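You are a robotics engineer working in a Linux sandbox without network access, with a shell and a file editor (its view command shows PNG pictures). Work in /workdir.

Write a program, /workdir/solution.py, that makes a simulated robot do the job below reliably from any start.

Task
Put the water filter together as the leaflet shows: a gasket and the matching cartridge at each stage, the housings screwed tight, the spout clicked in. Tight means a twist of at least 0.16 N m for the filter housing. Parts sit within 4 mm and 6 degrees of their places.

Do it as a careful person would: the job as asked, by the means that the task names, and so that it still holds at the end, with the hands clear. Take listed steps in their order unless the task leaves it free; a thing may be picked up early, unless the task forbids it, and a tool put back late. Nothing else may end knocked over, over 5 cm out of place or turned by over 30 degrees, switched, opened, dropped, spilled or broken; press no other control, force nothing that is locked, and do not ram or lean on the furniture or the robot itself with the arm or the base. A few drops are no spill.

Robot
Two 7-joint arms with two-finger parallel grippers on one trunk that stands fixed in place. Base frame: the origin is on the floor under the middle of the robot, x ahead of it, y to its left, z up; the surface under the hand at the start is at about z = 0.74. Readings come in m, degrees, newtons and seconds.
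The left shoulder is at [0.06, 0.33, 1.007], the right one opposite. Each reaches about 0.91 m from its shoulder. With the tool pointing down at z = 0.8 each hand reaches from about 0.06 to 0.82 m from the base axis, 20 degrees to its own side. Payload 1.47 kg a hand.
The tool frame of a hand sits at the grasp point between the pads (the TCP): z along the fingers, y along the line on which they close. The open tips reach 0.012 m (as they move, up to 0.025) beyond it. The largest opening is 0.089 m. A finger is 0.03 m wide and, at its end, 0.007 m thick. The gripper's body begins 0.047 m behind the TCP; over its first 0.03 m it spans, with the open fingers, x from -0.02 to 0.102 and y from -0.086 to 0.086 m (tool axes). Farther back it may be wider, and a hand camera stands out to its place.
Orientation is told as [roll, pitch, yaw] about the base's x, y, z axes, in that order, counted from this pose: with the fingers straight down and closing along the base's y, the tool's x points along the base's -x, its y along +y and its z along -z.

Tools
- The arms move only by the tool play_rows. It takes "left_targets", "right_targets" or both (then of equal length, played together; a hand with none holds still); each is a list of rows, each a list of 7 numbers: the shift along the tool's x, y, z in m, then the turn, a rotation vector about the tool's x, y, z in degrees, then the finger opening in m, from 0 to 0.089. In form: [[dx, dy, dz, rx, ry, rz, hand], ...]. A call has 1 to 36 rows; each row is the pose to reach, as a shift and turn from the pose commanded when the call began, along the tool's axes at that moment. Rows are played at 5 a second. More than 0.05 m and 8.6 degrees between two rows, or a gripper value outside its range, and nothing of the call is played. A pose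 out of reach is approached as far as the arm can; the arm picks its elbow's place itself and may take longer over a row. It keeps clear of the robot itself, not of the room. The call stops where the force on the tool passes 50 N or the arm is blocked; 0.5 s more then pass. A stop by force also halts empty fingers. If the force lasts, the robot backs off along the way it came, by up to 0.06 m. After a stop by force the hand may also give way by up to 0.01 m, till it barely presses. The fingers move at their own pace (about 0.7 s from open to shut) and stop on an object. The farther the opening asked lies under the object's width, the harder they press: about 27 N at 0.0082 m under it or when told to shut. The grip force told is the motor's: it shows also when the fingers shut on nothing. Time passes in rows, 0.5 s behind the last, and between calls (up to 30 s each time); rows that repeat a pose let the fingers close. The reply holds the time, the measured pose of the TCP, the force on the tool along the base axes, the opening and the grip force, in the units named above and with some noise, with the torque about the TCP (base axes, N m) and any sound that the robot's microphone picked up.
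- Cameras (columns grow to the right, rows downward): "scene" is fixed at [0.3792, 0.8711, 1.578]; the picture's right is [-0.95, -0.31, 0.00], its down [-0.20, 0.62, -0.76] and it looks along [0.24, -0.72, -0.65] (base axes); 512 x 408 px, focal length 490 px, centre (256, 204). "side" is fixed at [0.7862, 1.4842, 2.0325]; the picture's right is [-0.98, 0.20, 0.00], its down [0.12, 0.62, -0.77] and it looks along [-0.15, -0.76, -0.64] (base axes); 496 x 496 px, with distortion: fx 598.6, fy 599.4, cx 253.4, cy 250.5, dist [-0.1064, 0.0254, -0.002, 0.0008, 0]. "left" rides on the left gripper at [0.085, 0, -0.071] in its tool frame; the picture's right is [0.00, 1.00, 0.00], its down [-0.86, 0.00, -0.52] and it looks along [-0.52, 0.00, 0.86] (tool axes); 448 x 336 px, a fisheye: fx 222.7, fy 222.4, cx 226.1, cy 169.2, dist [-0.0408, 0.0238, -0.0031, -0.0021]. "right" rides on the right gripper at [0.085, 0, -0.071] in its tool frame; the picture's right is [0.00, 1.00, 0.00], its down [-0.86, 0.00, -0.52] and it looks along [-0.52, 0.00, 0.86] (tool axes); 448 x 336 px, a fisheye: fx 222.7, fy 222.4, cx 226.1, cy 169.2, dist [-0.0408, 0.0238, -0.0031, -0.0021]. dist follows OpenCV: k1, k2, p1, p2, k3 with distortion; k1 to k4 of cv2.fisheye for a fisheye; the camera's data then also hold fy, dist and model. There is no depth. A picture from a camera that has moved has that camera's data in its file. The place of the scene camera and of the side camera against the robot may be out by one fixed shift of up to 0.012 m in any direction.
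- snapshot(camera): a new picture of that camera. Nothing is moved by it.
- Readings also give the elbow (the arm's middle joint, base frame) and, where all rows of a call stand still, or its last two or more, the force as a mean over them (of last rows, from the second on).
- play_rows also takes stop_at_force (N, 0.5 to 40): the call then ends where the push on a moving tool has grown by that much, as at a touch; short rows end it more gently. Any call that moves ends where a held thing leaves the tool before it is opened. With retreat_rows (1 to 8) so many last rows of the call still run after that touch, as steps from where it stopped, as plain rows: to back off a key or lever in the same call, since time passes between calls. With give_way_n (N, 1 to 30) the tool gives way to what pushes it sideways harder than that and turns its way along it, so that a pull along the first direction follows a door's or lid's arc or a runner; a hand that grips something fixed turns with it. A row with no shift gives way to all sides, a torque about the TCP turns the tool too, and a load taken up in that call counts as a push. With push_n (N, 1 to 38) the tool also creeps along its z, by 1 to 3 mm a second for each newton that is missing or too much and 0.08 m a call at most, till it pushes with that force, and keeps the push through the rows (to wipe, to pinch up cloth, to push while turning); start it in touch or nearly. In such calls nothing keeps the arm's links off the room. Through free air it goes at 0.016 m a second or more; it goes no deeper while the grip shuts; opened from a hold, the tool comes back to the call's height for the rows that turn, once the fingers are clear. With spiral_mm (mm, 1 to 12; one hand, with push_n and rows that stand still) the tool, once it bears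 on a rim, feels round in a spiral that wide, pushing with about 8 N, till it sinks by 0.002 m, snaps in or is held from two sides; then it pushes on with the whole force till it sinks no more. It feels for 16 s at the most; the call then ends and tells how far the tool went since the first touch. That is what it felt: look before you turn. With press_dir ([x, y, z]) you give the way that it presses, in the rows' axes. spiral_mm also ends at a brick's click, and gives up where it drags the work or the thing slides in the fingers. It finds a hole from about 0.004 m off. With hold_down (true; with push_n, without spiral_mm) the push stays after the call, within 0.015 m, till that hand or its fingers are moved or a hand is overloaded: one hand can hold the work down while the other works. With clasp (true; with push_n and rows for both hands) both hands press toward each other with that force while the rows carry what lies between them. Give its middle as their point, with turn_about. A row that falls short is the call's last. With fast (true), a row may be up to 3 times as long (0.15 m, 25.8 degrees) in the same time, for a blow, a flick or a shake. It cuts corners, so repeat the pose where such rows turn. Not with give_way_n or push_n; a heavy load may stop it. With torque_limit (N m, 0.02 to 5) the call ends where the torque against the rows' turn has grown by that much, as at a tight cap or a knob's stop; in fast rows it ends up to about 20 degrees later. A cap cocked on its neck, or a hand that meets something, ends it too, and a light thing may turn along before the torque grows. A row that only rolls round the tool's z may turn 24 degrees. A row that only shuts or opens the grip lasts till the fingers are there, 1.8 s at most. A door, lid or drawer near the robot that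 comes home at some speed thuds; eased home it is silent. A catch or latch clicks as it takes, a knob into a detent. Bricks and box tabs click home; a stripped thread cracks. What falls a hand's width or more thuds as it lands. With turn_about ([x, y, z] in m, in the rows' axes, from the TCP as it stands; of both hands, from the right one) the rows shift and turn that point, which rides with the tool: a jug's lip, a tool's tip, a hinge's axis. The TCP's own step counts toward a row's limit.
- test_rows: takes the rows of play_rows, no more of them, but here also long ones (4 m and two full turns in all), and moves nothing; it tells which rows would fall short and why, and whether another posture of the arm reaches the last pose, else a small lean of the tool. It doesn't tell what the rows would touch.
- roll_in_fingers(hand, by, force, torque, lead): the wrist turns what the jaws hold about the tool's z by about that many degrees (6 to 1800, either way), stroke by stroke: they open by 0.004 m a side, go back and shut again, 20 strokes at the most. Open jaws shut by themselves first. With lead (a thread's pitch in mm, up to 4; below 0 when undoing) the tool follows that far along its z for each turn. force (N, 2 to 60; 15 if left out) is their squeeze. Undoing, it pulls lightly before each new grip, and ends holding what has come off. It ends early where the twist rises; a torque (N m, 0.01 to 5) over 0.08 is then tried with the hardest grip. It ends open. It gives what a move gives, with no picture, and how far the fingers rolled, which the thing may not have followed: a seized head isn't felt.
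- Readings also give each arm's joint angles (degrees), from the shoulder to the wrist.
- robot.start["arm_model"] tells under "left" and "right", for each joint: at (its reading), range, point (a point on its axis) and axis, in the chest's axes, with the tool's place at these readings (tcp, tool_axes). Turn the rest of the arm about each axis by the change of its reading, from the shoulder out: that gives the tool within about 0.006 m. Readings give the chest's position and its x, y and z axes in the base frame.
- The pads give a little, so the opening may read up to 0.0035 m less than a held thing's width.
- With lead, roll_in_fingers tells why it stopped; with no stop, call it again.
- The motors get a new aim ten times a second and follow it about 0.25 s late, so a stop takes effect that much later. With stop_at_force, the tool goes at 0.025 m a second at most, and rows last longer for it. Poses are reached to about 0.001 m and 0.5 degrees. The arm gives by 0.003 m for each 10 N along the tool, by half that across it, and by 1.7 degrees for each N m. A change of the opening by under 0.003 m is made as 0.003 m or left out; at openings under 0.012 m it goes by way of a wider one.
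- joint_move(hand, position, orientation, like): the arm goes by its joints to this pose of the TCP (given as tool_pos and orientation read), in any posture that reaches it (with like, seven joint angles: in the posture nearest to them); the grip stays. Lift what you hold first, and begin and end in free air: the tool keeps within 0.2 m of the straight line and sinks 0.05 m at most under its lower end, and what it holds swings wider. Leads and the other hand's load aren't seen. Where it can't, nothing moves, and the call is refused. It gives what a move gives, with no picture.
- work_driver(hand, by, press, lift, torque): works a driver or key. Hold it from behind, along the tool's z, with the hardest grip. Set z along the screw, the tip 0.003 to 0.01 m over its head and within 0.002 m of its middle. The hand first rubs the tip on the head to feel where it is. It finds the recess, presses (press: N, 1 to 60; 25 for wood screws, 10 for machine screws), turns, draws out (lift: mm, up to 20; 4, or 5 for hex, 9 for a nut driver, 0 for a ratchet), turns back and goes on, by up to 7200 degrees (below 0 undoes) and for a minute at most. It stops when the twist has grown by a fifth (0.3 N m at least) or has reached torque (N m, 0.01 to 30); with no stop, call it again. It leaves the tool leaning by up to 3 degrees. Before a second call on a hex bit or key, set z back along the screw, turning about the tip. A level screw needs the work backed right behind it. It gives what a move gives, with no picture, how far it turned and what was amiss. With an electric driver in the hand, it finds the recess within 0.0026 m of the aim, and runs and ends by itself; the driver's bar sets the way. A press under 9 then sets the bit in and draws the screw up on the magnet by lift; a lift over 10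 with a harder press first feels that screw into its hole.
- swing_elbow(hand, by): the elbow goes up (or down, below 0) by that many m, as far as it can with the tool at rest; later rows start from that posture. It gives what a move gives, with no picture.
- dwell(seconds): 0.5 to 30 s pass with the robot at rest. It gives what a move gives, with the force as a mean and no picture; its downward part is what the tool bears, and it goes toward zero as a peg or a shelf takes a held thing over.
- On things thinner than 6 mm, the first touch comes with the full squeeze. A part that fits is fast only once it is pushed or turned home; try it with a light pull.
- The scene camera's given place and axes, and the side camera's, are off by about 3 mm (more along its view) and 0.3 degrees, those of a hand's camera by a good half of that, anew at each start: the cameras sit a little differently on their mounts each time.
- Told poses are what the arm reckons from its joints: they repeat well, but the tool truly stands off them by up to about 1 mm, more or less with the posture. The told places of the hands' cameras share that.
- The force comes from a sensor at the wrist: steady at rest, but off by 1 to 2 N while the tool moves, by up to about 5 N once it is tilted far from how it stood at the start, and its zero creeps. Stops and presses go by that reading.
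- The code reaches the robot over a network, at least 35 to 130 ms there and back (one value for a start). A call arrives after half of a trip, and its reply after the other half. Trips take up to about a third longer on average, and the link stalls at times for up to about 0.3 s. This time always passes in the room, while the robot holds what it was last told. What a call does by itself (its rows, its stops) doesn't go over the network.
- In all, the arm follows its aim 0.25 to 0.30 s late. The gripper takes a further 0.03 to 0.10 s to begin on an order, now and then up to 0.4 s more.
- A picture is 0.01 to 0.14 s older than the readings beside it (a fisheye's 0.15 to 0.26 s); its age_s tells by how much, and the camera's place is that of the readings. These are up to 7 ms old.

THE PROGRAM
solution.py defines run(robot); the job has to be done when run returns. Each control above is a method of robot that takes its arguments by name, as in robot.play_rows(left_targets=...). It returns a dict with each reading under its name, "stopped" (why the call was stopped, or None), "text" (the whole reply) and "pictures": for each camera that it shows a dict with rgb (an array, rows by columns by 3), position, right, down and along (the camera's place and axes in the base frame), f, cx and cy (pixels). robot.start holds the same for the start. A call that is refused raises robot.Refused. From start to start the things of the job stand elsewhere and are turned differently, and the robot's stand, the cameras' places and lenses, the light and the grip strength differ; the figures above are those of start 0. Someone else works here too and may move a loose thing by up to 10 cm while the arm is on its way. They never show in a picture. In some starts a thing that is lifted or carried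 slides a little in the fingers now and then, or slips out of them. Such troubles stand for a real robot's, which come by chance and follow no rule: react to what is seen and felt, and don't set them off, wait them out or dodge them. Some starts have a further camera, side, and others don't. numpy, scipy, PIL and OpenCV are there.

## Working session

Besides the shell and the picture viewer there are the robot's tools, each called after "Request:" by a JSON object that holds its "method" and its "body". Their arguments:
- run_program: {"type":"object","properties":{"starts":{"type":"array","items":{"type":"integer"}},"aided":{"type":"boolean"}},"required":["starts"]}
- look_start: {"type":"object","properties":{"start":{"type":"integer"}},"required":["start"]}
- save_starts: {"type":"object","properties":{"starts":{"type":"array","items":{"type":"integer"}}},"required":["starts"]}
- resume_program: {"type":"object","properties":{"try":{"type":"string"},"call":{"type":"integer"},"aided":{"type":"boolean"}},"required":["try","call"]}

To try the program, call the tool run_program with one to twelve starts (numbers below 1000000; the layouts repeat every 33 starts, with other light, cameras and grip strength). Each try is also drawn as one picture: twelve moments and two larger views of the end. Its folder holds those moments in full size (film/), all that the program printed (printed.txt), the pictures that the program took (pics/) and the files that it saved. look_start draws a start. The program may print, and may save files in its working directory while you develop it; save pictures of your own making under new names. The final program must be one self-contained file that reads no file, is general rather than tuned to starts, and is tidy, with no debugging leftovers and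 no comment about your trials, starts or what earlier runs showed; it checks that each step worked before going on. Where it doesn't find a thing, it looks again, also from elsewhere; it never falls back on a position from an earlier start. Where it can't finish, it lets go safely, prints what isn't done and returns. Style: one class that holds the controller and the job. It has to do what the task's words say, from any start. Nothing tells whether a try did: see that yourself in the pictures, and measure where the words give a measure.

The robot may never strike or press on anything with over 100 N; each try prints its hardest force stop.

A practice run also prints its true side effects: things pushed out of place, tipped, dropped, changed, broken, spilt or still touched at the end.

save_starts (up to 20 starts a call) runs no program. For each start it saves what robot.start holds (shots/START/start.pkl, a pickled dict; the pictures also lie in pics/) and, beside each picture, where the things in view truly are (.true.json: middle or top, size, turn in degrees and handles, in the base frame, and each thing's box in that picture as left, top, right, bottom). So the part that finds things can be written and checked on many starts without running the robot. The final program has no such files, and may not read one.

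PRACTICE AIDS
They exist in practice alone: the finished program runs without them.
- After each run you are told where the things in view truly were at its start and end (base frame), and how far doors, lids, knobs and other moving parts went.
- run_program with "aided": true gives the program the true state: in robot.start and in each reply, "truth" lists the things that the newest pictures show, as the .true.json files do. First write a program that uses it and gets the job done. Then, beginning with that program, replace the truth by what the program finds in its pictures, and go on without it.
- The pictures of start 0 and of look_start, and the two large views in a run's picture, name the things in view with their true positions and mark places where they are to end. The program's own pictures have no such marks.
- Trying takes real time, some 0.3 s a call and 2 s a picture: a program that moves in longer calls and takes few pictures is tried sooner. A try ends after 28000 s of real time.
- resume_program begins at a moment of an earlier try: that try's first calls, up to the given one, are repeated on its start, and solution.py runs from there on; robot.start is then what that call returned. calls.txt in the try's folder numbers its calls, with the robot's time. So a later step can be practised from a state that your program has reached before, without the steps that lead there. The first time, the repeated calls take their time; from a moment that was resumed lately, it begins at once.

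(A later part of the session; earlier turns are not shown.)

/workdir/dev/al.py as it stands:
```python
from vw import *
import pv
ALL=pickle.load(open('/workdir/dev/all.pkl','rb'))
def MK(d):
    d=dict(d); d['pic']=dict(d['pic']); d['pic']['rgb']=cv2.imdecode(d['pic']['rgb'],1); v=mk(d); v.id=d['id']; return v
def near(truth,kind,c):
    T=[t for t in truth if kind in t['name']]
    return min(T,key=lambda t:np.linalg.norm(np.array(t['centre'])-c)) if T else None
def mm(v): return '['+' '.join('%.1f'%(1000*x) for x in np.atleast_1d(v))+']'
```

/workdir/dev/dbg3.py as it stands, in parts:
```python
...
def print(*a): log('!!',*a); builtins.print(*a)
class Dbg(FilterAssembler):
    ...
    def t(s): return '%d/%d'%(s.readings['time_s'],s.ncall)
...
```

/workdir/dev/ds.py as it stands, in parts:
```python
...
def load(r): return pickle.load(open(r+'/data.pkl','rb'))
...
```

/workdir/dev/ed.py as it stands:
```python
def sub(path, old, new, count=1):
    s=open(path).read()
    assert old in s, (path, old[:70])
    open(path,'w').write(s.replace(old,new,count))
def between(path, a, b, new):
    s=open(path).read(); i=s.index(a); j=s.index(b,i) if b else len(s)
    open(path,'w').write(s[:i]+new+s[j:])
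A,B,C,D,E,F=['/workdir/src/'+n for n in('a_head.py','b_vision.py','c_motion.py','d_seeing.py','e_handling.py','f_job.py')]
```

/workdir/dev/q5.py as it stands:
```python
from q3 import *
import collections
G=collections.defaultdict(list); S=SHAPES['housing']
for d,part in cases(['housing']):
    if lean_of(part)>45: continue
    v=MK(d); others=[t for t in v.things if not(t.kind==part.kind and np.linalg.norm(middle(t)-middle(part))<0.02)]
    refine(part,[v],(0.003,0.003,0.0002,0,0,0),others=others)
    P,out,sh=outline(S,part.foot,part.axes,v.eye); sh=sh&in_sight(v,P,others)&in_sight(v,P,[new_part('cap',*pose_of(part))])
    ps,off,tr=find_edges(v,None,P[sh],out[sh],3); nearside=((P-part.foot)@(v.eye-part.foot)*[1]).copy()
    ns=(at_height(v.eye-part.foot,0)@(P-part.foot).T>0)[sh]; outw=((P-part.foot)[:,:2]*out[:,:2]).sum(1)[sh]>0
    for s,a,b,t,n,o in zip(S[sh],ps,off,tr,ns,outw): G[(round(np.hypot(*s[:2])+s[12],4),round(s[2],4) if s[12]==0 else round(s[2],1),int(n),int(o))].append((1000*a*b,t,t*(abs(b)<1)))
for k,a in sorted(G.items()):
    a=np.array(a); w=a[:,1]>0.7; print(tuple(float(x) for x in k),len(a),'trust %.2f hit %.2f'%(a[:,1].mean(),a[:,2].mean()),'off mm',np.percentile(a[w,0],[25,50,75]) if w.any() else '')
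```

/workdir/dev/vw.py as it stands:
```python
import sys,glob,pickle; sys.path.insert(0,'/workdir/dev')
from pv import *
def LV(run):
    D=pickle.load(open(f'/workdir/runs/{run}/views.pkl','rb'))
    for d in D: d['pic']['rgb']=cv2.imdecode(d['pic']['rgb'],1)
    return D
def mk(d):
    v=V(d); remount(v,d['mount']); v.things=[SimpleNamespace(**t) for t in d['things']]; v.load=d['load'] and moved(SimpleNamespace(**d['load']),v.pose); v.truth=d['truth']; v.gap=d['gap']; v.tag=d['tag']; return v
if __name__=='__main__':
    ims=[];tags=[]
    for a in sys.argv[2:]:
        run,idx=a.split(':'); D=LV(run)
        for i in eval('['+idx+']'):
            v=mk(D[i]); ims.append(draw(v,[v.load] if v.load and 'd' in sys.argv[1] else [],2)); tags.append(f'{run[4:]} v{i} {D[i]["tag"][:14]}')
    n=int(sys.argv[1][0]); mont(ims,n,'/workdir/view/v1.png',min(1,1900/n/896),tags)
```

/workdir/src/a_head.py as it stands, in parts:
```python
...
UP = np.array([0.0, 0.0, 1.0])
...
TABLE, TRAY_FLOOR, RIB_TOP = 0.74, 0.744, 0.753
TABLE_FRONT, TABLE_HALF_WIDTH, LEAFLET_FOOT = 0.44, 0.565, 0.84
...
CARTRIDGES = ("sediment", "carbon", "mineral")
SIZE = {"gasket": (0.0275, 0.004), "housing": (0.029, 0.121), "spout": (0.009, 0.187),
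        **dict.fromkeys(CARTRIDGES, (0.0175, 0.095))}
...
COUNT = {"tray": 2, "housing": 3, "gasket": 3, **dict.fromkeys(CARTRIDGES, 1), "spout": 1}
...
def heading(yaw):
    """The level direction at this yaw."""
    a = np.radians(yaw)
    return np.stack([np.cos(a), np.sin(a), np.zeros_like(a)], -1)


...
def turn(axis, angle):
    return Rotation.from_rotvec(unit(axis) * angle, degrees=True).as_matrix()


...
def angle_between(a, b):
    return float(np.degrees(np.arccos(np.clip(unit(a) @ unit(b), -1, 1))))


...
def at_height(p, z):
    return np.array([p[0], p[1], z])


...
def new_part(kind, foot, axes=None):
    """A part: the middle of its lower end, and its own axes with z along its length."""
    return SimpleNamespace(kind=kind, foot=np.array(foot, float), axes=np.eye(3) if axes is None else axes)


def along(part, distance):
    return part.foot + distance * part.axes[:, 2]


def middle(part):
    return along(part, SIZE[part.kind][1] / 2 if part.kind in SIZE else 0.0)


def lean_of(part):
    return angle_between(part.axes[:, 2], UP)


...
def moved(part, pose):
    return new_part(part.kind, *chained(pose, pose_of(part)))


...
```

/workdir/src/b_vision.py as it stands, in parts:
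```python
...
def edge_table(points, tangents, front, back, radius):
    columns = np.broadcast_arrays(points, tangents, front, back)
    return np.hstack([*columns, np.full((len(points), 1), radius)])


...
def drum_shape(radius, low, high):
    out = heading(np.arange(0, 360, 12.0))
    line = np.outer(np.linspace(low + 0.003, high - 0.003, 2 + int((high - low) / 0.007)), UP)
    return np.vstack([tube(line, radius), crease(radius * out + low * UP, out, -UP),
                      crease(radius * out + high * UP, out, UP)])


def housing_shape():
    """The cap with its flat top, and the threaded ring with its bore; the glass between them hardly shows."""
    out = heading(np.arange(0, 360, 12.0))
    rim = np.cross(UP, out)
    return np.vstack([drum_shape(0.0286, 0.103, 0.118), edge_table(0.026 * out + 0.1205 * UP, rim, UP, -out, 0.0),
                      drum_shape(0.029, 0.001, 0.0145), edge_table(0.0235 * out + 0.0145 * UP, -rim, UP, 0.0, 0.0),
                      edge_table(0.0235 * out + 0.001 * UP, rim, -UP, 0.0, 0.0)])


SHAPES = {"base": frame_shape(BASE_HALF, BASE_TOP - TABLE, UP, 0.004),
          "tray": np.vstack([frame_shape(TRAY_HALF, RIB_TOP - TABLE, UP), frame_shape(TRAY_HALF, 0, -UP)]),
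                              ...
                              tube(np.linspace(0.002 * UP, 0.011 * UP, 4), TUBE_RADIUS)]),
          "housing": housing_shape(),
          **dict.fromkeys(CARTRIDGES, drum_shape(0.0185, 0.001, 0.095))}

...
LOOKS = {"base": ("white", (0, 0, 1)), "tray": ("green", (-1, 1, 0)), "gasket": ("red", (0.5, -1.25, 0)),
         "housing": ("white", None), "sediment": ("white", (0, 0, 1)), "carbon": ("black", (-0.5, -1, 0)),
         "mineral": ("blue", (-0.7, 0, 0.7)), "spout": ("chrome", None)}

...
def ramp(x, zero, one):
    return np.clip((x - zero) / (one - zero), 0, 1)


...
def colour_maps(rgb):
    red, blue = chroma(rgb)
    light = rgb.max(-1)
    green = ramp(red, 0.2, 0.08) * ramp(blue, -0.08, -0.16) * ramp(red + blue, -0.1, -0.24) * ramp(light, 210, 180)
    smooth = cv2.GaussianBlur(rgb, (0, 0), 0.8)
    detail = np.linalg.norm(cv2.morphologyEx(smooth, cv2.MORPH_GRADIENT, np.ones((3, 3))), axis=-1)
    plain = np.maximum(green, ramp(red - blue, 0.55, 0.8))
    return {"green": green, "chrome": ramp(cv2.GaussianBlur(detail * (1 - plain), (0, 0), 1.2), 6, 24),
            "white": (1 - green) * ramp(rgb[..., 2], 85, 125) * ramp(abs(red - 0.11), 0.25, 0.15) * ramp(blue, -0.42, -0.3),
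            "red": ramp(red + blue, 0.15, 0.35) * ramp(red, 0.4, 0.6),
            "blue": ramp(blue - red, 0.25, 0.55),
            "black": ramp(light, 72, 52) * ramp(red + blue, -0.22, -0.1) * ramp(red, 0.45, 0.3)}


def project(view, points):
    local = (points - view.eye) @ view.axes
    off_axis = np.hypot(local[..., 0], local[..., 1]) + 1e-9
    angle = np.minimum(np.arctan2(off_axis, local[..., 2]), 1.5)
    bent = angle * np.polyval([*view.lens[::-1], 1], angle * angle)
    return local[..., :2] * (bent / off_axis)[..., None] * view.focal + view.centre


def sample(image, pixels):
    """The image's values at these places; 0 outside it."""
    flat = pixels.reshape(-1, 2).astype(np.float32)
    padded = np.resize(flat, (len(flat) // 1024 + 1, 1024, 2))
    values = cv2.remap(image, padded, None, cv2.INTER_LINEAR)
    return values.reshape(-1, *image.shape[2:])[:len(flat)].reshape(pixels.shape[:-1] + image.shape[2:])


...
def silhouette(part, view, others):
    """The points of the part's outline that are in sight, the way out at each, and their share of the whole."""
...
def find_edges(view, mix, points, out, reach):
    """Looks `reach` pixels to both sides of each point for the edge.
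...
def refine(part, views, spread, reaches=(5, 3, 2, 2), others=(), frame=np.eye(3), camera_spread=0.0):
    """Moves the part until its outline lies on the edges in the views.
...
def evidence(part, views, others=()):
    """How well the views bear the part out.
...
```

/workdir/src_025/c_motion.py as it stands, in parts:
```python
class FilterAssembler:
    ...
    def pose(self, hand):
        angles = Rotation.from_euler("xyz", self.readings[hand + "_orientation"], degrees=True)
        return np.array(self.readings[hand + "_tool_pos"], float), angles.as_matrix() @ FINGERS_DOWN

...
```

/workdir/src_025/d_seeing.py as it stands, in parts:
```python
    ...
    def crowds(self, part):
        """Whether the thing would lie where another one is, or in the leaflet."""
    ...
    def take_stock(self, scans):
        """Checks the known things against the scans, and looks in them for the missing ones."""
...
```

```bash
cd /workdir; cat > dev/e1.py <<'E'
from ed import *
sub(B,'''"black": ramp(light, 72, 52) * ramp(red + blue, -0.22, -0.1) * ramp(red, 0.45, 0.3)}''','''"black": ramp(light, 110, 78) * ramp(red + blue, -0.22, -0.1) * ramp(red, 0.45, 0.3) * ramp(blue - red, 0.5, 0.3)}''')
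E
cat > dev/sv.py <<'E'
# replays every three- or four-view scan of the logged runs; lists the evidence of true and false candidates
import sys; sys.path.insert(0,'/workdir/dev')
from al import *
import pv,collections,multiprocessing
exec(''.join(open('/workdir/src/'+n).read() for n in('c_motion.py','d_seeing.py','e_handling.py','f_job.py')),vars(pv))
class S(pv.FilterAssembler):
    def __init__(s,base,truth):
        s.base=base; s.loose=[]; s.fitted=[]; s.load={'left':None,'right':None}; s.table_middle=base.foot[1]; s.truth=truth; s.rec=[]; s.ribbed=1
    def missing(s,k): return 1 if k!='tray' else super().missing(k)
    def borne_out(s,part,views,others):
        c=middle(part)-(0.028*part.axes[:,0] if part.kind=='spout' else 0); t=near(s.truth,part.kind,c); e=c-t['centre']
        if part.kind=='tray': e[2]=0
        true=np.linalg.norm(e)<0.006
        s.rec.append((part.kind,true,evidence(part,views,others),super().borne_out(part,views,others),e,s.crowds(part),middle(part))); return true
def one(run):
    D=[d for d in ALL if d['id'].startswith(run+':') and 'survey' in d['tag']]
    if len(D)<19: return run,[]
    truth=list({(t['name'],tuple(t['centre'])):t for d in D for t in d['truth']}.values())
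    base=[SimpleNamespace(**t) for t in D[17]['things'] if t['kind']=='base'][0]; s=S(base,truth)
    scans=[([MK(d) for d in D[a:a+3]],np.array([TABLE_FRONT+.02,base.foot[1]+o-.2]),np.array([LEAFLET_FOOT+.02,base.foot[1]+o+.2])) for a,o in((6,-.35),(15,.35))]
    s.take_stock(scans); n=collections.Counter(t.kind for t in s.loose)
    if any(n[k]!=COUNT[k] for k in COUNT): print(run,'COUNT',dict(n))
    return run,s.rec
if __name__=='__main__':
    runs=sorted({d['id'].split(':')[0] for d in ALL})
    R=multiprocessing.Pool(2).map(one,runs); pickle.dump(R,open('sv.pkl','wb'))
    np.set_printoptions(precision=2)
    for k in COUNT:
        for true in(True,False):
            L=[(run,r) for run,rec in R for r in rec if r[0]==k and r[1]==true and not r[5]]
            if not L: continue
            A=np.array([r[2] for _,r in L]); q=[0,5,50] if true else [50,95,100]; sc=A[:,1]+.5*A[:,2]
            print(k,true,len(A),'edge',np.percentile(A[:,1],q),'con',np.percentile(A[:,2],q),'score',np.percentile(sc,q),'wrong',sum(r[3]!=true for _,r in L), *(('err',np.abs([r[4] for _,r in L]).max(0)*1000) if true else (L[sc.argmax()][0],mm(L[sc.argmax()][1][4]))))
E
cd dev; python3 e1.py; time OMP_NUM_THREADS=1 python3 sv.py
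```

```text
tray True 54 edge [0.64 0.65 0.73] con [0.4  0.53 0.67] score [0.89 0.94 1.12] wrong 0 err [1.74 2.92 0.  ]
housing True 97 edge [0.52 0.57 0.77] con [0.31 0.34 0.51] score [0.68 0.77 1.02] wrong 0 err [3.67 2.54 3.4 ]
housing False 212 edge [0.31 0.43 0.47] con [0.11 0.16 0.19] score [0.37 0.49 0.54] wrong 0 025_start108 [6.3 617.6 -34.0]
gasket True 81 edge [0.68 0.71 0.8 ] con [0.96 0.98 0.99] score [1.16 1.2  1.29] wrong 0 err [2.06 2.98 0.03]
gasket False 162 edge [0.19 0.27 0.3 ] con [0.2  0.23 0.24] score [0.28 0.38 0.4 ] wrong 0 025_start108 [-21.4 41.9 -0.0]
sediment True 27 edge [0.77 0.8  0.91] con [0.59 0.64 0.83] score [1.09 1.14 1.32] wrong 0 err [2.84 2.24 0.54]
sediment False 87 edge [0.11 0.22 0.29] con [0.09 0.21 0.24] score [0.16 0.32 0.39] wrong 0 024_start140 [-210.7 -819.1 -29.5]
carbon True 27 edge [0.75 0.78 0.94] con [0.59 0.65 0.76] score [1.1  1.18 1.31] wrong 0 err [2.65 2.98 0.53]
carbon False 235 edge [0.16 0.29 0.47] con [0.1  0.17 0.25] score [0.21 0.38 0.57] wrong 0 025_start130 [-57.2 -69.9 -33.2]
mineral True 27 edge [0.74 0.81 0.94] con [0.86 0.88 0.94] score [1.17 1.28 1.4 ] wrong 0 err [1.95 2.84 0.54]
mineral False 233 edge [0.12 0.23 0.33] con [0.09 0.19 0.22] score [0.17 0.33 0.36] wrong 0 022_start17 [3.1 49.7 -32.2]
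spout True 27 edge [0.47 0.5  0.58] con [0.28 0.29 0.33] score [0.63 0.65 0.76] wrong 0 err [1.67 1.95 1.72]
spout False 180 edge [0.31 0.42 0.5 ] con [0.2  0.28 0.41] score [0.42 0.55 0.7 ] wrong 6 025_start127 [181.3 498.6 -89.0]
real	2m52.042s
user	5m7.654s
sys	0m0.720s
```

```bash
cd /workdir; for k in spout gasket base; do echo $k; cat runs/02[45]*/log.txt | grep " $k \(OK\|NO\) [12] " | awk '{s=$7+0.5*$8; printf "%.2f %s n%s %s %s %s err %s %s %s\n", s,$3,$4,$6,$7,$8,$13,$14,$15}' | sort -n | head -14 | tr '\n' '|'; echo; done; cat runs/025*/log.txt | grep "grip .* gasket" | awk '{print $10,$11}' | sort | uniq -c | sort -k2 | tr '\n' '|'; echo;  cat runs/02[45]*/log.txt | grep "lower to \[771" | awk '{print $8}' | tr '\n' ' '; echo; cat runs/02[45]*/log.txt | grep "lower to \[725" | awk '{print $8}' | tr '\n' ' ';  echo; cat runs/02[45]*/log.txt | grep "lower to \[779" | awk '{print $8}' | tr '\n' ' '
```

```text
spout
0.74 OK n1 0.81 0.68 0.12 err [0.7 0.8 -5.2]|0.76 OK n1 0.99 0.48 0.55 err [-2.4 -0.3 -0.9]|0.80 OK n1 0.80 0.67 0.26 err [2.1 0.7 1.1]|0.81 OK n1 0.80 0.62 0.38 err [0.6 -0.2 1.0]|0.81 OK n1 0.80 0.66 0.29 err [2.4 0.2 1.2]|0.81 OK n1 0.94 0.62 0.38 err [0.6 1.3 -0.4]|0.83 OK n1 0.99 0.55 0.55 err [0.4 -1.0 -1.3]|0.83 OK n1 0.99 0.57 0.53 err [1.4 0.9 -1.1]|0.85 OK n1 0.94 0.63 0.45 err [0.1 0.3 0.1]|0.85 OK n1 0.99 0.60 0.51 err [4.5 0.1 -1.8]|0.86 OK n1 0.99 0.60 0.52 err [0.8 -0.4 -1.3]|0.88 OK n1 0.80 0.69 0.37 err [-0.1 -0.5 3.1]|0.88 OK n1 0.82 0.67 0.41 err [0.6 0.1 -1.5]|0.89 OK n1 0.94 0.63 0.52 err [-0.7 0.2 0.2]|
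gasket
0.29 NO n2 0.67 0.29 0.00 err [-0.5 88.4 3.1]|0.32 NO n2 0.64 0.32 0.00 err [-1.0 88.5 2.8]|0.34 NO n2 0.73 0.34 0.00 err [-0.4 85.9 4.9]|0.74 OK n1 0.68 0.40 0.68 err [-5.5 1.3 2.9]|0.94 OK n1 0.78 0.53 0.81 err [1.0 -0.3 -1.2]|1.04 OK n1 0.99 0.55 0.99 err [2.7 3.5 -9.0]|1.10 OK n1 0.99 0.61 0.99 err [1.1 0.2 -0.0]|1.10 OK n1 0.99 0.61 0.99 err [2.9 2.0 -9.0]|1.11 OK n1 0.99 0.62 0.99 err [-1.0 -1.0 0.0]|1.14 OK n1 0.75 0.69 0.89 err [-0.5 -0.3 -0.0]|1.15 OK n1 0.99 0.65 0.99 err [-1.8 -0.1 -0.0]|1.15 OK n1 0.99 0.65 0.99 err [0.2 0.8 0.0]|1.16 OK n1 0.99 0.66 0.99 err [1.9 -0.7 -0.0]|1.18 OK n1 0.99 0.68 0.99 err [-1.0 -0.6 -0.0]|
base
0.03 NO n1 0.28 0.02 0.01 err [79.5 -16.6 0.0]|0.43 OK n1 0.26 0.27 0.31 err [-0.3 0.1 0.0]|0.79 OK n1 0.50 0.62 0.34 err [29.3 79.8 0.0]|0.80 OK n1 0.50 0.63 0.34 err [29.4 79.7 0.0]|0.83 OK n1 0.48 0.65 0.36 err [28.8 79.8 0.0]|0.84 OK n1 0.26 0.56 0.55 err [0.6 0.2 0.0]|0.84 OK n1 0.44 0.59 0.50 err [0.2 0.7 0.0]|0.84 OK n1 0.50 0.67 0.34 err [29.5 79.8 0.0]|0.85 OK n1 0.54 0.64 0.43 err [-1.8 -0.0 0.0]|0.91 OK n1 0.28 0.67 0.47 err [-0.8 -0.4 0.0]|0.91 OK n1 0.37 0.61 0.59 err [0.4 -2.1 0.0]|0.91 OK n1 0.39 0.67 0.47 err [0.6 -0.6 0.0]|0.94 OK n1 0.33 0.62 0.63 err [0.3 -1.6 0.0]|0.95 OK n1 0.53 0.71 0.48 err [0.5 -0.6 0.0]|
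      1 0.0308 3.2|      1 0.0312 3.6|      1 0.0316 2.7|      1 0.0316 3.4|      1 0.0326 2.0|      2 0.0326 2.1|      1 0.0326 3.0|      1 0.0328 1.8|      1 0.0328 1.9|      1 0.0328 2.1|      1 0.0328 2.2|      1 0.0328 2.3|      1 0.0328 2.4|      1 0.0328 2.6|      1 0.0328 2.7|      1 0.0328 2.8|      1 0.0328 3.3|      1 0.0329 2.0|      1 0.0329 2.3|      1 0.0329 2.4|      1 0.0331 3.0|      1 0.0332 2.3|      1 0.0332 2.6|      1 0.0332 2.9|      2 0.0333 1.8|      1 0.0333 2.0|      3 0.0333 2.2|      1 0.0333 2.3|      1 0.0333 2.4|      1 0.0333 2.5|      1 0.0333 2.6|      1 0.0333 2.7|      1 0.0376 16.1|      1 0.0572 27.9|
780.6] 783.0] 784.9] 788.3] 783.8] 797.3] 784.5] 784.4] 785.0] 785.2] 785.4] 784.3] 786.5] 784.4] 789.1] 783.6] 784.0] 784.6] 784.0] 780.0] 784.7] 775.9] 785.1] 789.1] 783.6] 782.7] 
741.0] 741.2] 750.0] 740.2] 740.4] 735.6] 739.6] 741.7] 740.4] 740.2] 754.1] 741.3] 740.6] 755.4] 741.8] 739.1] 740.7] 
785.3] 787.5] 788.6] 787.1] 787.5] 787.1] 786.7] 780.7] 801.8] 786.7] 786.6] 786.7] 787.2] 787.7] 787.3] 787.4] 788.4] 787.9] 788.0] 788.0] 787.2] 784.7] 788.3] 786.3] 783.7] 788.0] 803.0] 788.4] 810.6] 810.3] 
```

```bash
cd /workdir; cat > dev/q8.py <<'E'
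# the tray seen from above (rectified), to measure the ribs; and the side on which the gaskets lie
from al import *
import json
ims=[]
for i in('025_start116:40','025_start104:27','025_start101:27'):
    d=[d for d in ALL if d['id']==i][0]; v=MK(d); t=near(v.truth,'tray',v.pose[0]); T=new_part('tray',at_height(t['centre'],TABLE),turn(UP,t['yaw']+90)); refine(T,[v],(.002,.002,0,0,0,1))
    xs=np.arange(0.02,-0.095,-0.00025); ys=np.arange(0.14,-0.14,-0.00025); G=np.stack([*np.meshgrid(xs,ys,indexing='ij'),np.full((len(xs),len(ys)),0.013)],-1)
    im=np.clip(sample(v.rgb,project(v,T.foot+G@T.axes.T))*1.8,0,255).astype(np.uint8)
    for y in(-.088,0,.088):
        for s in(-1,1):
            yy=y+s*0.012; f=lambda x,y:(int((0.14-y)/.00025),int((0.02-x)/.00025))
            cv2.rectangle(im,f(-0.042+0.031,yy+.002),f(-0.042-0.031,yy-.002),(255,255,0),1)
    ims.append(im)
cv2.imwrite('/workdir/view/v1.png',np.vstack(ims)[...,::-1])
sides=[]
for f in sorted(glob.glob('/workdir/shots/*/pics/*scene.true.json')):
    J=json.load(open(f)); J=J if isinstance(J,list) else J.get('things',J)
    b=[t for t in J if 'base' in t['name']]; g=[t for t in J if 'gasket' in t['name']]; tr=[t for t in J if 'tray' in t['name']]
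    if b and g:
        T=min(tr,key=lambda t:abs(t['centre'][1]-g[0]['centre'][1])); A=turn(UP,T['yaw']+90)
        sides+=[(np.sign(g[0]['centre'][1]-b[0]['centre'][1]),*np.round((np.array(x['centre'])-T['centre'])@A*1000)[:2]) for x in g]
import collections; print(collections.Counter(tuple(int(a) for a in s) for s in sides))
E
cd dev; python3 q8.py
```

```text
Traceback (most recent call last):
  File "/workdir/dev/q8.py", line 20, in <module>
    T=min(tr,key=lambda t:abs(t['centre'][1]-g[0]['centre'][1])); A=turn(UP,T['yaw']+90)
ValueError: min() iterable argument is empty
```

View /workdir/view/v1.png

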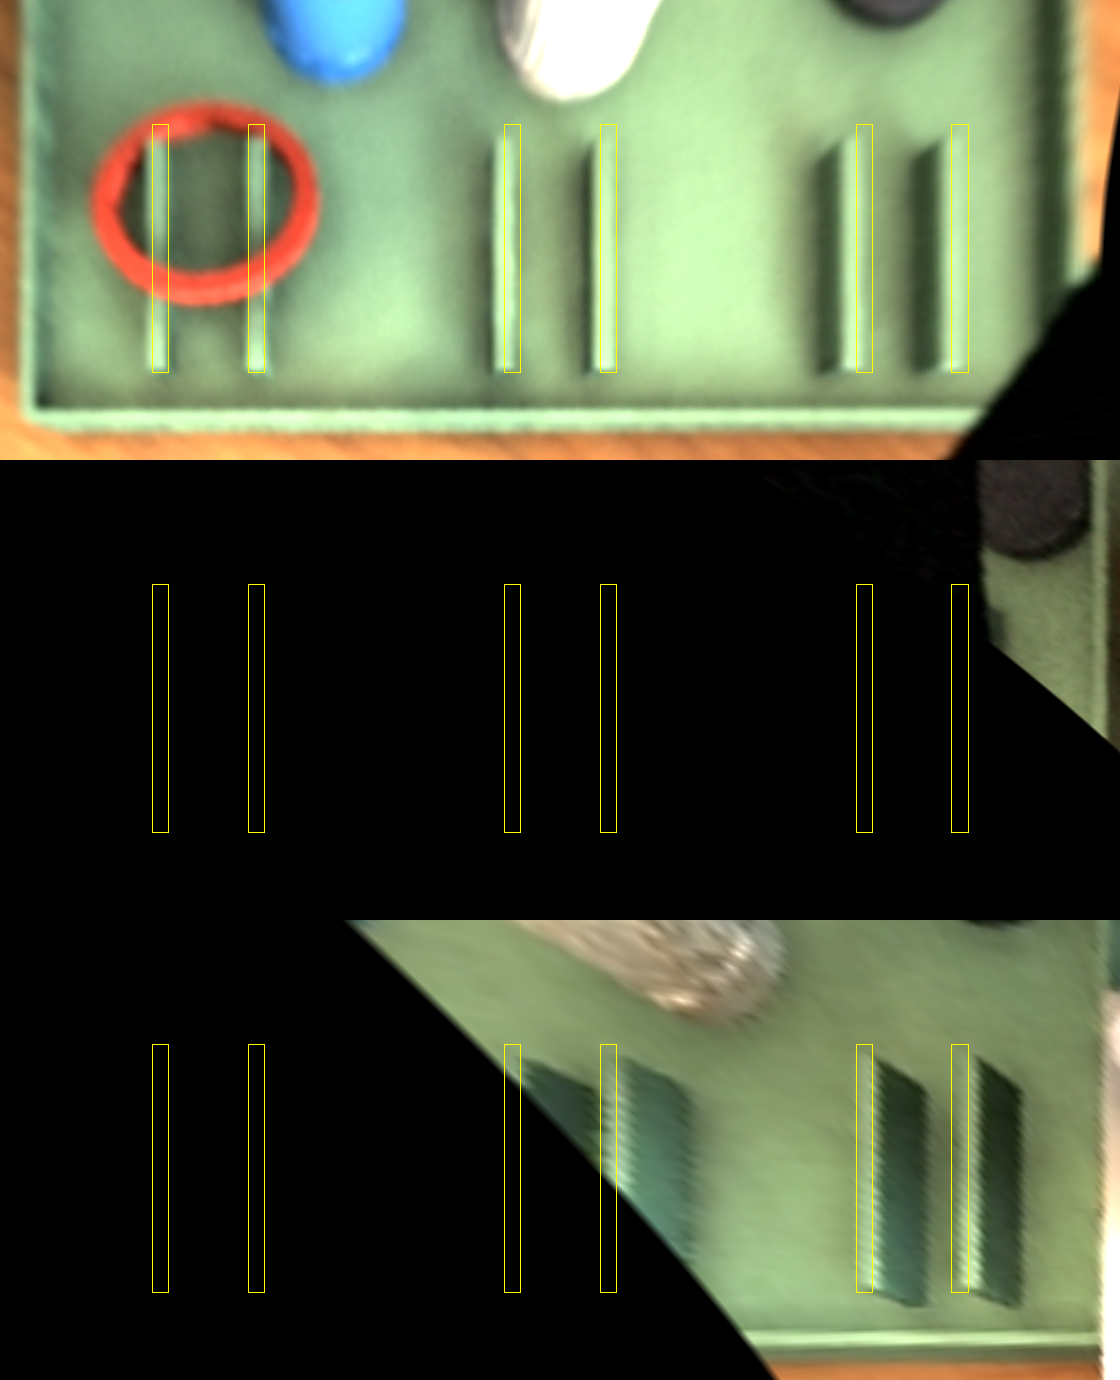

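```bash
cd /workdir; cat > dev/q9.py <<'E'
from al import *
import multiprocessing,collections
def grip_prior(d):
    return SimpleNamespace(**d['load'])
def score(p,v): e=evidence(p,[v],v.things); return e[1]+.5*e[2],e
def one(d):
    v=MK(d); load=grip_prior(d); p,F=v.pose; h=moved(load,v.pose); t=near(v.truth,h.kind,middle(h))
    if not t: return None
    c=np.array(t['centre']); e0=c-middle(h); good=np.linalg.norm(e0)<0.003
    narrow=(0.002,0.0007,0.0005,0.7,1.5,0.5)
    a=moved(load,v.pose); refine(a,[v],narrow,(4,3,2,2),v.things,F); sa,ea=score(a,v)
    # the same with a wrong prior: 8 and 20 mm too high
    wrong=[]
    if good:
        for s in(0.008,0.02):
            b=moved(load,(p+s*UP,F)); refine(b,[v],narrow,(4,3,2,2),v.things,F); wrong.append(score(b,v)[0])
    fits=[]
    for slide,swing in product(np.arange(-0.012,0.031,0.006),range(-40,41,5)):
        pad=p+0.012*F[:,2]; R=turn(F[:,1],swing)
        b=moved(load,(pad+R@(p-pad-slide*UP),R@F)); refine(b,[v],(0.003,0.0007,0.003,0.7,3,0.5),(5,3,2),v.things,F); fits.append((score(b,v)[0],b))
    sb,b=max(fits,key=lambda f:f[0])
    return d['id'],h.kind,good,1000*e0,sa,1000*(middle(a)-c),wrong,sb,1000*(middle(b)-c),lean_of(b),t['tilt'],angle_between(F[:,2],-UP)
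if __name__=='__main__':
    D=[d for d in ALL if d['load'] and d['load']['kind'] not in('gasket','spout') and not(d['id'].startswith('025_start120') and int(d['id'].split(':')[1])>80) and not(d['id'].startswith('025_start101') and int(d['id'].split(':')[1])>65)]
    R=[r for r in multiprocessing.Pool(2).map(one,D) if r]; pickle.dump(R,open('q9.pkl','wb')); np.set_printoptions(precision=2)
    for k in('housing',)+CARTRIDGES:
        G=[r for r in R if r[1]==k and r[2]]; print(k,len(G),'prior score',np.percentile([r[4] for r in G],[0,5,25,50]),'err',np.abs([r[5] for r in G]).max(0),'wrong8',np.percentile([r[6][0] for r in G],[50,90,100]),'wrong20',np.percentile([r[6][1] for r in G],[50,90,100]),'gain',np.percentile([r[7]-r[4] for r in G],[50,90,100]),'wide err',np.percentile([np.linalg.norm(r[8]) for r in G],[50,90,97,100]))
    np.set_printoptions(precision=0)
    for r in R:
        if not r[2] or np.linalg.norm(r[8])>4: print(r[0][4:],r[1][:4],r[3],'%.2f -> %.2f'%(r[4],r[7]),r[8],'tilt %d/%d lean %d'%r[9:])
E
cd dev; time OMP_NUM_THREADS=1 python3 q9.py
```

```text
housing 71 prior score [0.53 0.63 0.85 1.  ] err [2.13 2.3  2.21] wrong8 [0.52 0.73 0.84] wrong20 [0.4  0.49 0.64] gain [0.01 0.09 0.2 ] wide err [1.2  3.23 4.72 5.81]
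sediment 18 prior score [0.15 0.31 0.43 0.7 ] err [0.96 2.3  1.39] wrong8 [0.57 1.16 1.28] wrong20 [0.42 0.86 0.88] gain [0.05 0.21 0.5 ] wide err [ 2.01 21.57 26.33 30.51]
carbon 22 prior score [1.06 1.17 1.27 1.33] err [1.78 2.21 1.03] wrong8 [1.06 1.21 1.23] wrong20 [0.73 0.88 0.9 ] gain [0.03 0.14 0.18] wide err [1.42 3.41 6.21 6.96]
mineral 25 prior score [1.19 1.22 1.38 1.41] err [1.38 1.58 1.67] wrong8 [1.05 1.18 1.25] wrong20 [0.8  0.91 0.94] gain [0.02 0.1  0.26] wide err [1.23 3.39 4.99 6.49]
start2:46 sedi [0. 0. 0.] 0.47 -> 0.60 [-0.  0.  7.] tilt 3/0 lean 0
start2:47 sedi [ 0.  1. -1.] 0.15 -> 0.65 [ -4.   2. -21.] tilt 7/0 lean 0
start2:61 hous [ 1. -0. -1.] 0.69 -> 0.75 [0. 1. 6.] tilt 0/0 lean 17
start2:62 hous [ 1. -0. -0.] 0.67 -> 0.69 [-1. -1. -5.] tilt 0/0 lean 18
start30:46 sedi [-0.  1. -1.] 0.42 -> 0.49 [-1.  0.  7.] tilt 4/0 lean 0
start30:47 sedi [-1.  1. -1.] 0.34 -> 0.58 [-3.  5.  3.] tilt 14/0 lean 0
start30:53 hous [-1. -0.  1.] 0.57 -> 0.70 [-5. -1. -0.] tilt 1/1 lean 74
start100:45 mine [1. 2. 2.] 1.35 -> 1.34 [-1. -2. -2.] tilt 0/2 lean 1
start100:55 sedi [-0.  1. -1.] 0.68 -> 0.72 [  2.  -7. -30.] tilt 4/2 lean 2
start100:60 hous [0. 1. 3.] 0.56 -> 0.66 [-13.  -8.   0.] tilt 19/0 lean 17
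start100:64 hous [ 1. -1.  4.] 1.01 -> 1.15 [ 0. -0.  1.] tilt 0/0 lean 0
start100:83 hous [-1.  1. -6.] 0.65 -> 1.01 [ 1. -1.  1.] tilt 0/0 lean 0
start101:47 sedi [ 0. -0.  0.] 0.48 -> 0.65 [ -4.   4. -21.] tilt 8/0 lean 0
start101:62 hous [  1.  -0. -14.] 0.65 -> 0.84 [-1.  0. -3.] tilt 0/0 lean 18
start101:63 hous [-12. -13.   4.] 0.01 -> 0.87 [7. 7. 1.] tilt 31/50 lean 18
start101:65 hous [-13. -13.   3.] 0.00 -> 1.00 [6. 6. 3.] tilt 35/50 lean 18
start102:48 carb [-1.  0.  0.] 1.06 -> 1.23 [-0. -2. -7.] tilt 2/0 lean 0
start102:49 carb [0. 0. 6.] 1.21 -> 1.28 [-0. -0.  2.] tilt 4/3 lean 3
start104:44 mine [-0. -1. -0.] 1.30 -> 1.44 [-2.  1. -4.] tilt 2/0 lean 10
start108:62 hous [ 2.  1. -3.] 0.76 -> 0.95 [-1. -1.  1.] tilt 0/1 lean 24
start108:77 hous [ 1.  2. -6.] 0.56 -> 1.00 [ 1. -1.  1.] tilt 1/1 lean 0
start120:52 hous [ 1. -0.  0.] 0.76 -> 0.79 [-0.  1.  5.] tilt 0/1 lean 18
start120:73 hous [ -1.  -1. -23.] 0.47 -> 0.94 [-0. -1. -0.] tilt 0/1 lean 0
start120:74 hous [-12. -13. -19.] 0.32 -> 0.79 [0. 1. 1.] tilt 18/18 lean 0
start120:75 hous [-26. -25. -10.] 0.19 -> 0.58 [ 1.  1. -5.] tilt 36/40 lean 0
start120:77 hous [-24. -24. -12.] 0.21 -> 0.62 [-2. -2.  3.] tilt 41/37 lean 0
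start120:78 hous [-25. -26. -11.] 0.17 -> 0.49 [-1. -0.  2.] tilt 41/40 lean 0
start120:80 hous [-25. -25. -10.] 0.27 -> 0.61 [-3. -3. -3.] tilt 41/40 lean 0
start127:48 sedi [-0.  0.  3.] 0.30 -> 0.53 [  7. -12.   7.] tilt 36/5 lean 5
start127:80 hous [ 3.  3. 10.] 0.64 -> 0.92 [-1. -0.  1.] tilt 2/3 lean 2
start127:81 hous [ 3.  2. 11.] 0.64 -> 0.94 [-17. -16.   8.] tilt 35/3 lean 3
start127:82 hous [ 3.  2. 10.] 0.69 -> 0.89 [-0.  0.  1.] tilt 3/4 lean 3
start127:83 hous [ 1.  2. 11.] 0.53 -> 0.94 [ 0. -0.  1.] tilt 1/1 lean 3
start127:84 hous [ 1.  1. 10.] 0.62 -> 0.91 [0. 1. 1.] tilt 3/4 lean 6
start127:85 hous [-0.  0. 10.] 0.40 -> 0.87 [-0. -0.  1.] tilt 1/1 lean 5
start127:86 hous [2. 2. 8.] 0.66 -> 0.85 [-1. -0. -1.] tilt 2/2 lean 7
start127:87 hous [2. 2. 8.] 0.57 -> 0.86 [0. 0. 1.] tilt 2/2 lean 7
start127:88 hous [2. 2. 8.] 0.62 -> 0.85 [-0.  1.  2.] tilt 2/3 lean 8
start129:43 mine [-0.  1. -4.] 1.01 -> 1.38 [ 1. -1. -1.] tilt 0/1 lean 0
start129:53 sedi [-1.  1. -1.] 0.36 -> 0.39 [ 0. -1.  8.] tilt 3/0 lean 0
start129:55 sedi [-1.  1.  3.] 0.13 -> 0.62 [-3.  6.  3.] tilt 12/2 lean 2
start129:72 hous [1. 3. 9.] 0.63 -> 1.02 [-1. -2. -0.] tilt 3/4 lean 3
start131:42 mine [-1.  0. -0.] 1.19 -> 1.45 [-1.  2.  6.] tilt 4/0 lean 10
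start131:58 carb [-1. -0. -1.] 1.39 -> 1.41 [-1.  0.  6.] tilt 0/2 lean 2
start131:62 sedi [ -2.  -1. -20.] 0.59 -> 1.07 [-0.  1.  8.] tilt 2/0 lean 0
start131:63 sedi [-0. -1. -8.] 0.66 -> 0.74 [  8.   2. -21.] tilt 6/4 lean 3
start131:64 sedi [-1. -0. -7.] 1.03 -> 1.02 [-0.  0.  6.] tilt 0/2 lean 3
start131:65 sedi [ 1. -1. -7.] 0.70 -> 0.75 [ -9.  -1. -18.] tilt 5/3 lean 4
start131:70 hous [-1. -1. -6.] 0.77 -> 1.04 [0. 1. 1.] tilt 0/1 lean 9
real	2m30.263s
user	4m51.645s
sys	0m1.053s
```

```bash
cd /workdir; cat > dev/q10.py <<'E'
from al import *
def show(ids,sc=3,W=106,H=170):
    ims=[]
    for i in ids:
        d=[d for d in ALL if d['id'].endswith(i)][0]; v=MK(d); kind=d['load']['kind']
        t=near(v.truth,kind,v.pose[0]); part=new_part(kind,np.array(t['centre'])-SIZE[kind][1]/2*UP); others=v.things
        refine(part,[v],(0.002,0.0007,0.0002,0.7,1.5,0.5),(4,3,2,2),others,v.pose[1])
        c=project(v,along(part,0.06)); o=np.clip((c-[W/2,H/2]).astype(int),0,[448-W,336-H])
        crop=lambda a:cv2.resize(np.clip(a[o[1]:o[1]+H,o[0]:o[0]+W],0,255).astype(np.uint8),None,fx=sc,fy=sc,interpolation=cv2.INTER_CUBIC)
        im=crop(v.rgb); P,out,_=silhouette(part,v,others); _,off,tr=find_edges(v,LOOKS[part.kind][1],P,out,2)
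        for u,g in zip(project(v,P),tr*(abs(off)<1)): cv2.circle(im,tuple(int(round(x*16)) for x in (u-o+0.5)*sc-0.5),22,(0,255,0) if g>0.5 else (255,0,0),-1,cv2.LINE_AA,4)
        ims.append(im[::-1,::-1])
    cv2.imwrite('/workdir/view/v1.png',np.hstack(ims)[...,::-1])
show(sys.argv[1:])
E
cd dev; python3 q10.py start2:47 start30:46 start129:53 start101:47 start102:48 start104:44
```

```text
(no output)
```

View /workdir/view/v1.png

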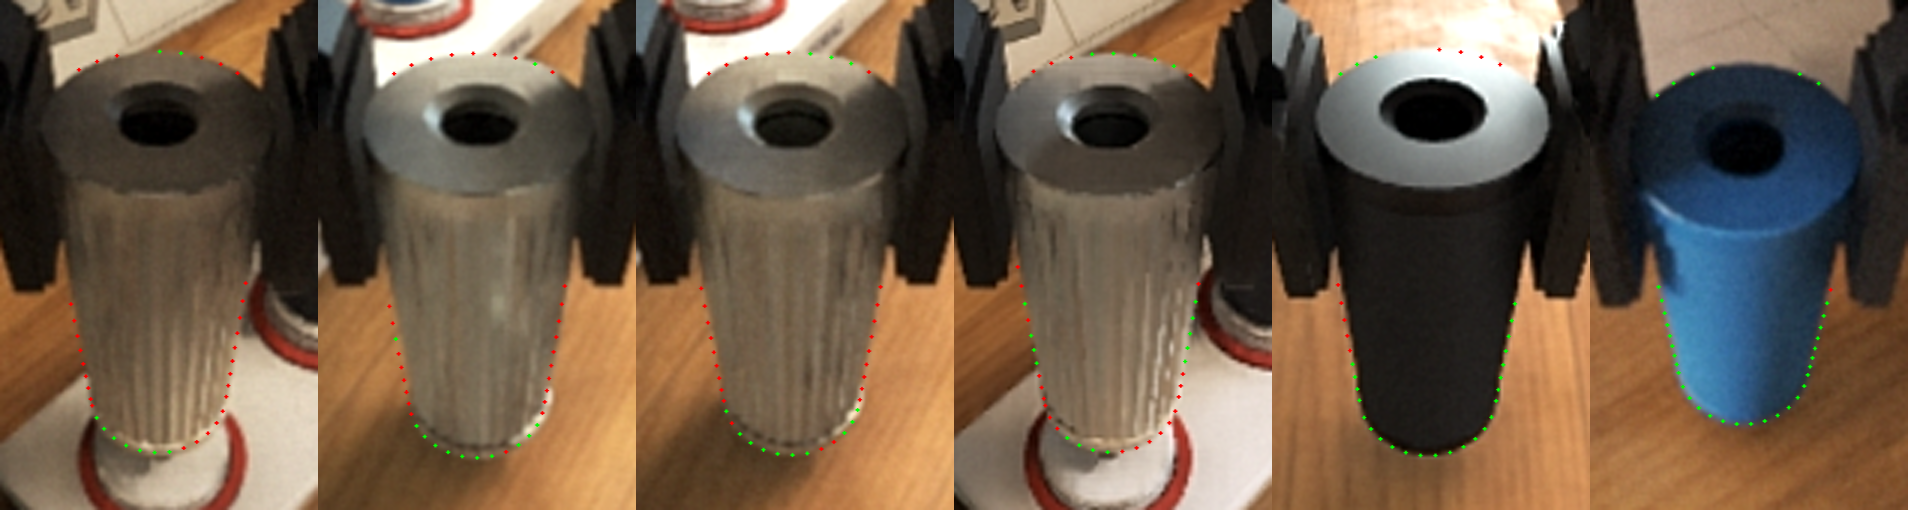

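```bash
cd /workdir; cat > dev/e1.py <<'E'
from ed import *
between(B,'def housing_shape','SHAPES = {','''def rim_shape(radius, z, face, near_side=False):
    """The round edge of a level face, wherever that face shows; or only where the wall under it shows too."""
    out = heading(np.arange(0, 360, 12.0))
    return edge_table(abs(radius) * out + z * UP, np.sign(radius) * np.cross(face, out), face, -out * near_side, 0.0)


''')
sub(B,'''"housing": housing_shape(),''','''"housing": np.vstack([drum_shape(0.0286, 0.103, 0.118), rim_shape(0.026, 0.1205, UP, near_side=True),
                                drum_shape(0.029, 0.001, 0.0145), rim_shape(-0.0235, 0.0145, UP),
                                rim_shape(-0.0235, 0.001, -UP)]),''')
sub(B,'''**dict.fromkeys(CARTRIDGES, drum_shape(0.0185, 0.001, 0.095))}''','''**dict.fromkeys(CARTRIDGES, np.vstack([drum_shape(0.0182, 0.001, 0.095), rim_shape(0.0182, 0.095, UP, near_side=True)]))}''')
sub(B,'''"sediment": ("white", (0, 0, 1)), "carbon": ("black", (-0.5, -1, 0)),
         "mineral": ("blue", (-0.7, 0, 0.7))''','''"sediment": ("white", None), "carbon": ("black", None),
         "mineral": ("blue", None)''')
E
cd dev; python3 e1.py; sed -i "s/S=SHAPES\['housing'\]/K=sys.argv[1]; S=SHAPES[K]/; s/cases(\['housing'\])/cases([K])/; s/&in_sight(v,P,\[new_part('cap',\*pose_of(part))\])/\&(in_sight(v,P,[new_part('cap',*pose_of(part))])|(K!='housing'))/" q5.py;  python3 q3.py housing carbon sediment mineral | grep -v worst; for k in carbon sediment mineral; do python3 q5.py $k; done
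```

```text
['housing'] free 118 edge [0.39 0.46 0.61 0.75] con [0.06 0.2  0.27 0.53] sum [0.52 0.77 0.88 1.29] err [0.99 1.58 2.39]
['housing'] seated 32 edge [0.61 0.61 0.67 0.76] con [0.08 0.27 0.34 0.45] sum [0.78 0.98 1.05 1.21] err [0.8  1.28 1.73]
   neg 450 edge [0.2  0.29 0.33 0.39] con [0.   0.08 0.17 0.35] sum [0.19 0.33 0.46 0.7 ]
['carbon'] free 29 edge [0.64 0.64 0.67 0.85] con [0.18 0.53 0.7  0.81] sum [1.07 1.39 1.53 1.64] err [1.41 2.15 2.89]
['carbon'] seated 11 edge [0.54 0.56 0.61 0.8 ] con [0.83 0.84 0.86 0.88] sum [1.43 1.45 1.5  1.67] err [1.03 1.78 1.89]
   neg 120 edge [0.2  0.33 0.42 0.83] con [0.   0.17 0.28 0.3 ] sum [0.18 0.45 0.59 0.83]
['sediment'] free 27 edge [0.57 0.59 0.63 0.75] con [0.58 0.59 0.65 0.8 ] sum [1.23 1.28 1.33 1.51] err [1.3  1.96 2.09]
['sediment'] seated 15 edge [0.4  0.47 0.59 0.65] con [0.2  0.21 0.23 0.49] sum [0.82 0.86 0.93 1.12] err [1.15 1.73 1.99]
   neg 126 edge [0.23 0.38 0.42 0.45] con [0.   0.12 0.23 0.36] sum [0.22 0.43 0.56 0.76]
['mineral'] free 32 edge [0.6  0.6  0.73 0.81] con [0.71 0.73 0.87 0.89] sum [1.45 1.48 1.58 1.7 ] err [1.33 1.81 2.91]
['mineral'] seated 13 edge [0.55 0.57 0.62 0.74] con [0.81 0.82 0.86 0.89] sum [1.44 1.46 1.51 1.64] err [1.18 2.03 2.17]
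   neg 135 edge [0.21 0.34 0.39 0.41] con [0.01 0.25 0.42 0.56] sum [0.2  0.5  0.72 0.86]
(0.0182, 0.0, 1.0, 1.0) 608 trust 0.99 hit 0.94 off mm [-0.025  0.178  0.494]
(0.0182, 0.001, 1.0, 1.0) 494 trust 1.00 hit 0.90 off mm [0.249 0.472 0.738]
(0.0182, 0.095, 0.0, 1.0) 568 trust 0.98 hit 0.74 off mm [0.376 0.566 0.787]
(0.0182, 0.095, 1.0, 1.0) 570 trust 0.88 hit 0.59 off mm [0.254 0.515 0.872]
(0.0182, 0.1, 1.0, 1.0) 532 trust 0.99 hit 0.92 off mm [-0.145  0.06   0.342]
(0.0182, 0.0, 1.0, 1.0) 672 trust 0.99 hit 0.86 off mm [0.168 0.409 0.677]
(0.0182, 0.001, 1.0, 1.0) 549 trust 0.99 hit 0.69 off mm [-0.275  0.519  1.026]
(0.0182, 0.095, 0.0, 1.0) 630 trust 1.00 hit 0.77 off mm [0.324 0.572 0.85 ]
(0.0182, 0.095, 1.0, 1.0) 630 trust 0.95 hit 0.47 off mm [0.451 0.874 1.194]
(0.0182, 0.1, 1.0, 1.0) 588 trust 0.99 hit 0.80 off mm [0.074 0.343 0.621]
(0.0182, 0.0, 1.0, 1.0) 720 trust 0.99 hit 0.87 off mm [-0.004  0.279  0.568]
(0.0182, 0.001, 1.0, 1.0) 590 trust 0.98 hit 0.75 off mm [0.325 0.634 1.018]
(0.0182, 0.095, 0.0, 1.0) 675 trust 1.00 hit 0.75 off mm [0.346 0.549 0.813]
(0.0182, 0.095, 1.0, 1.0) 675 trust 0.98 hit 0.72 off mm [0.155 0.402 0.749]
(0.0182, 0.1, 1.0, 1.0) 630 trust 1.00 hit 0.88 off mm [-0.044  0.197  0.482]
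```

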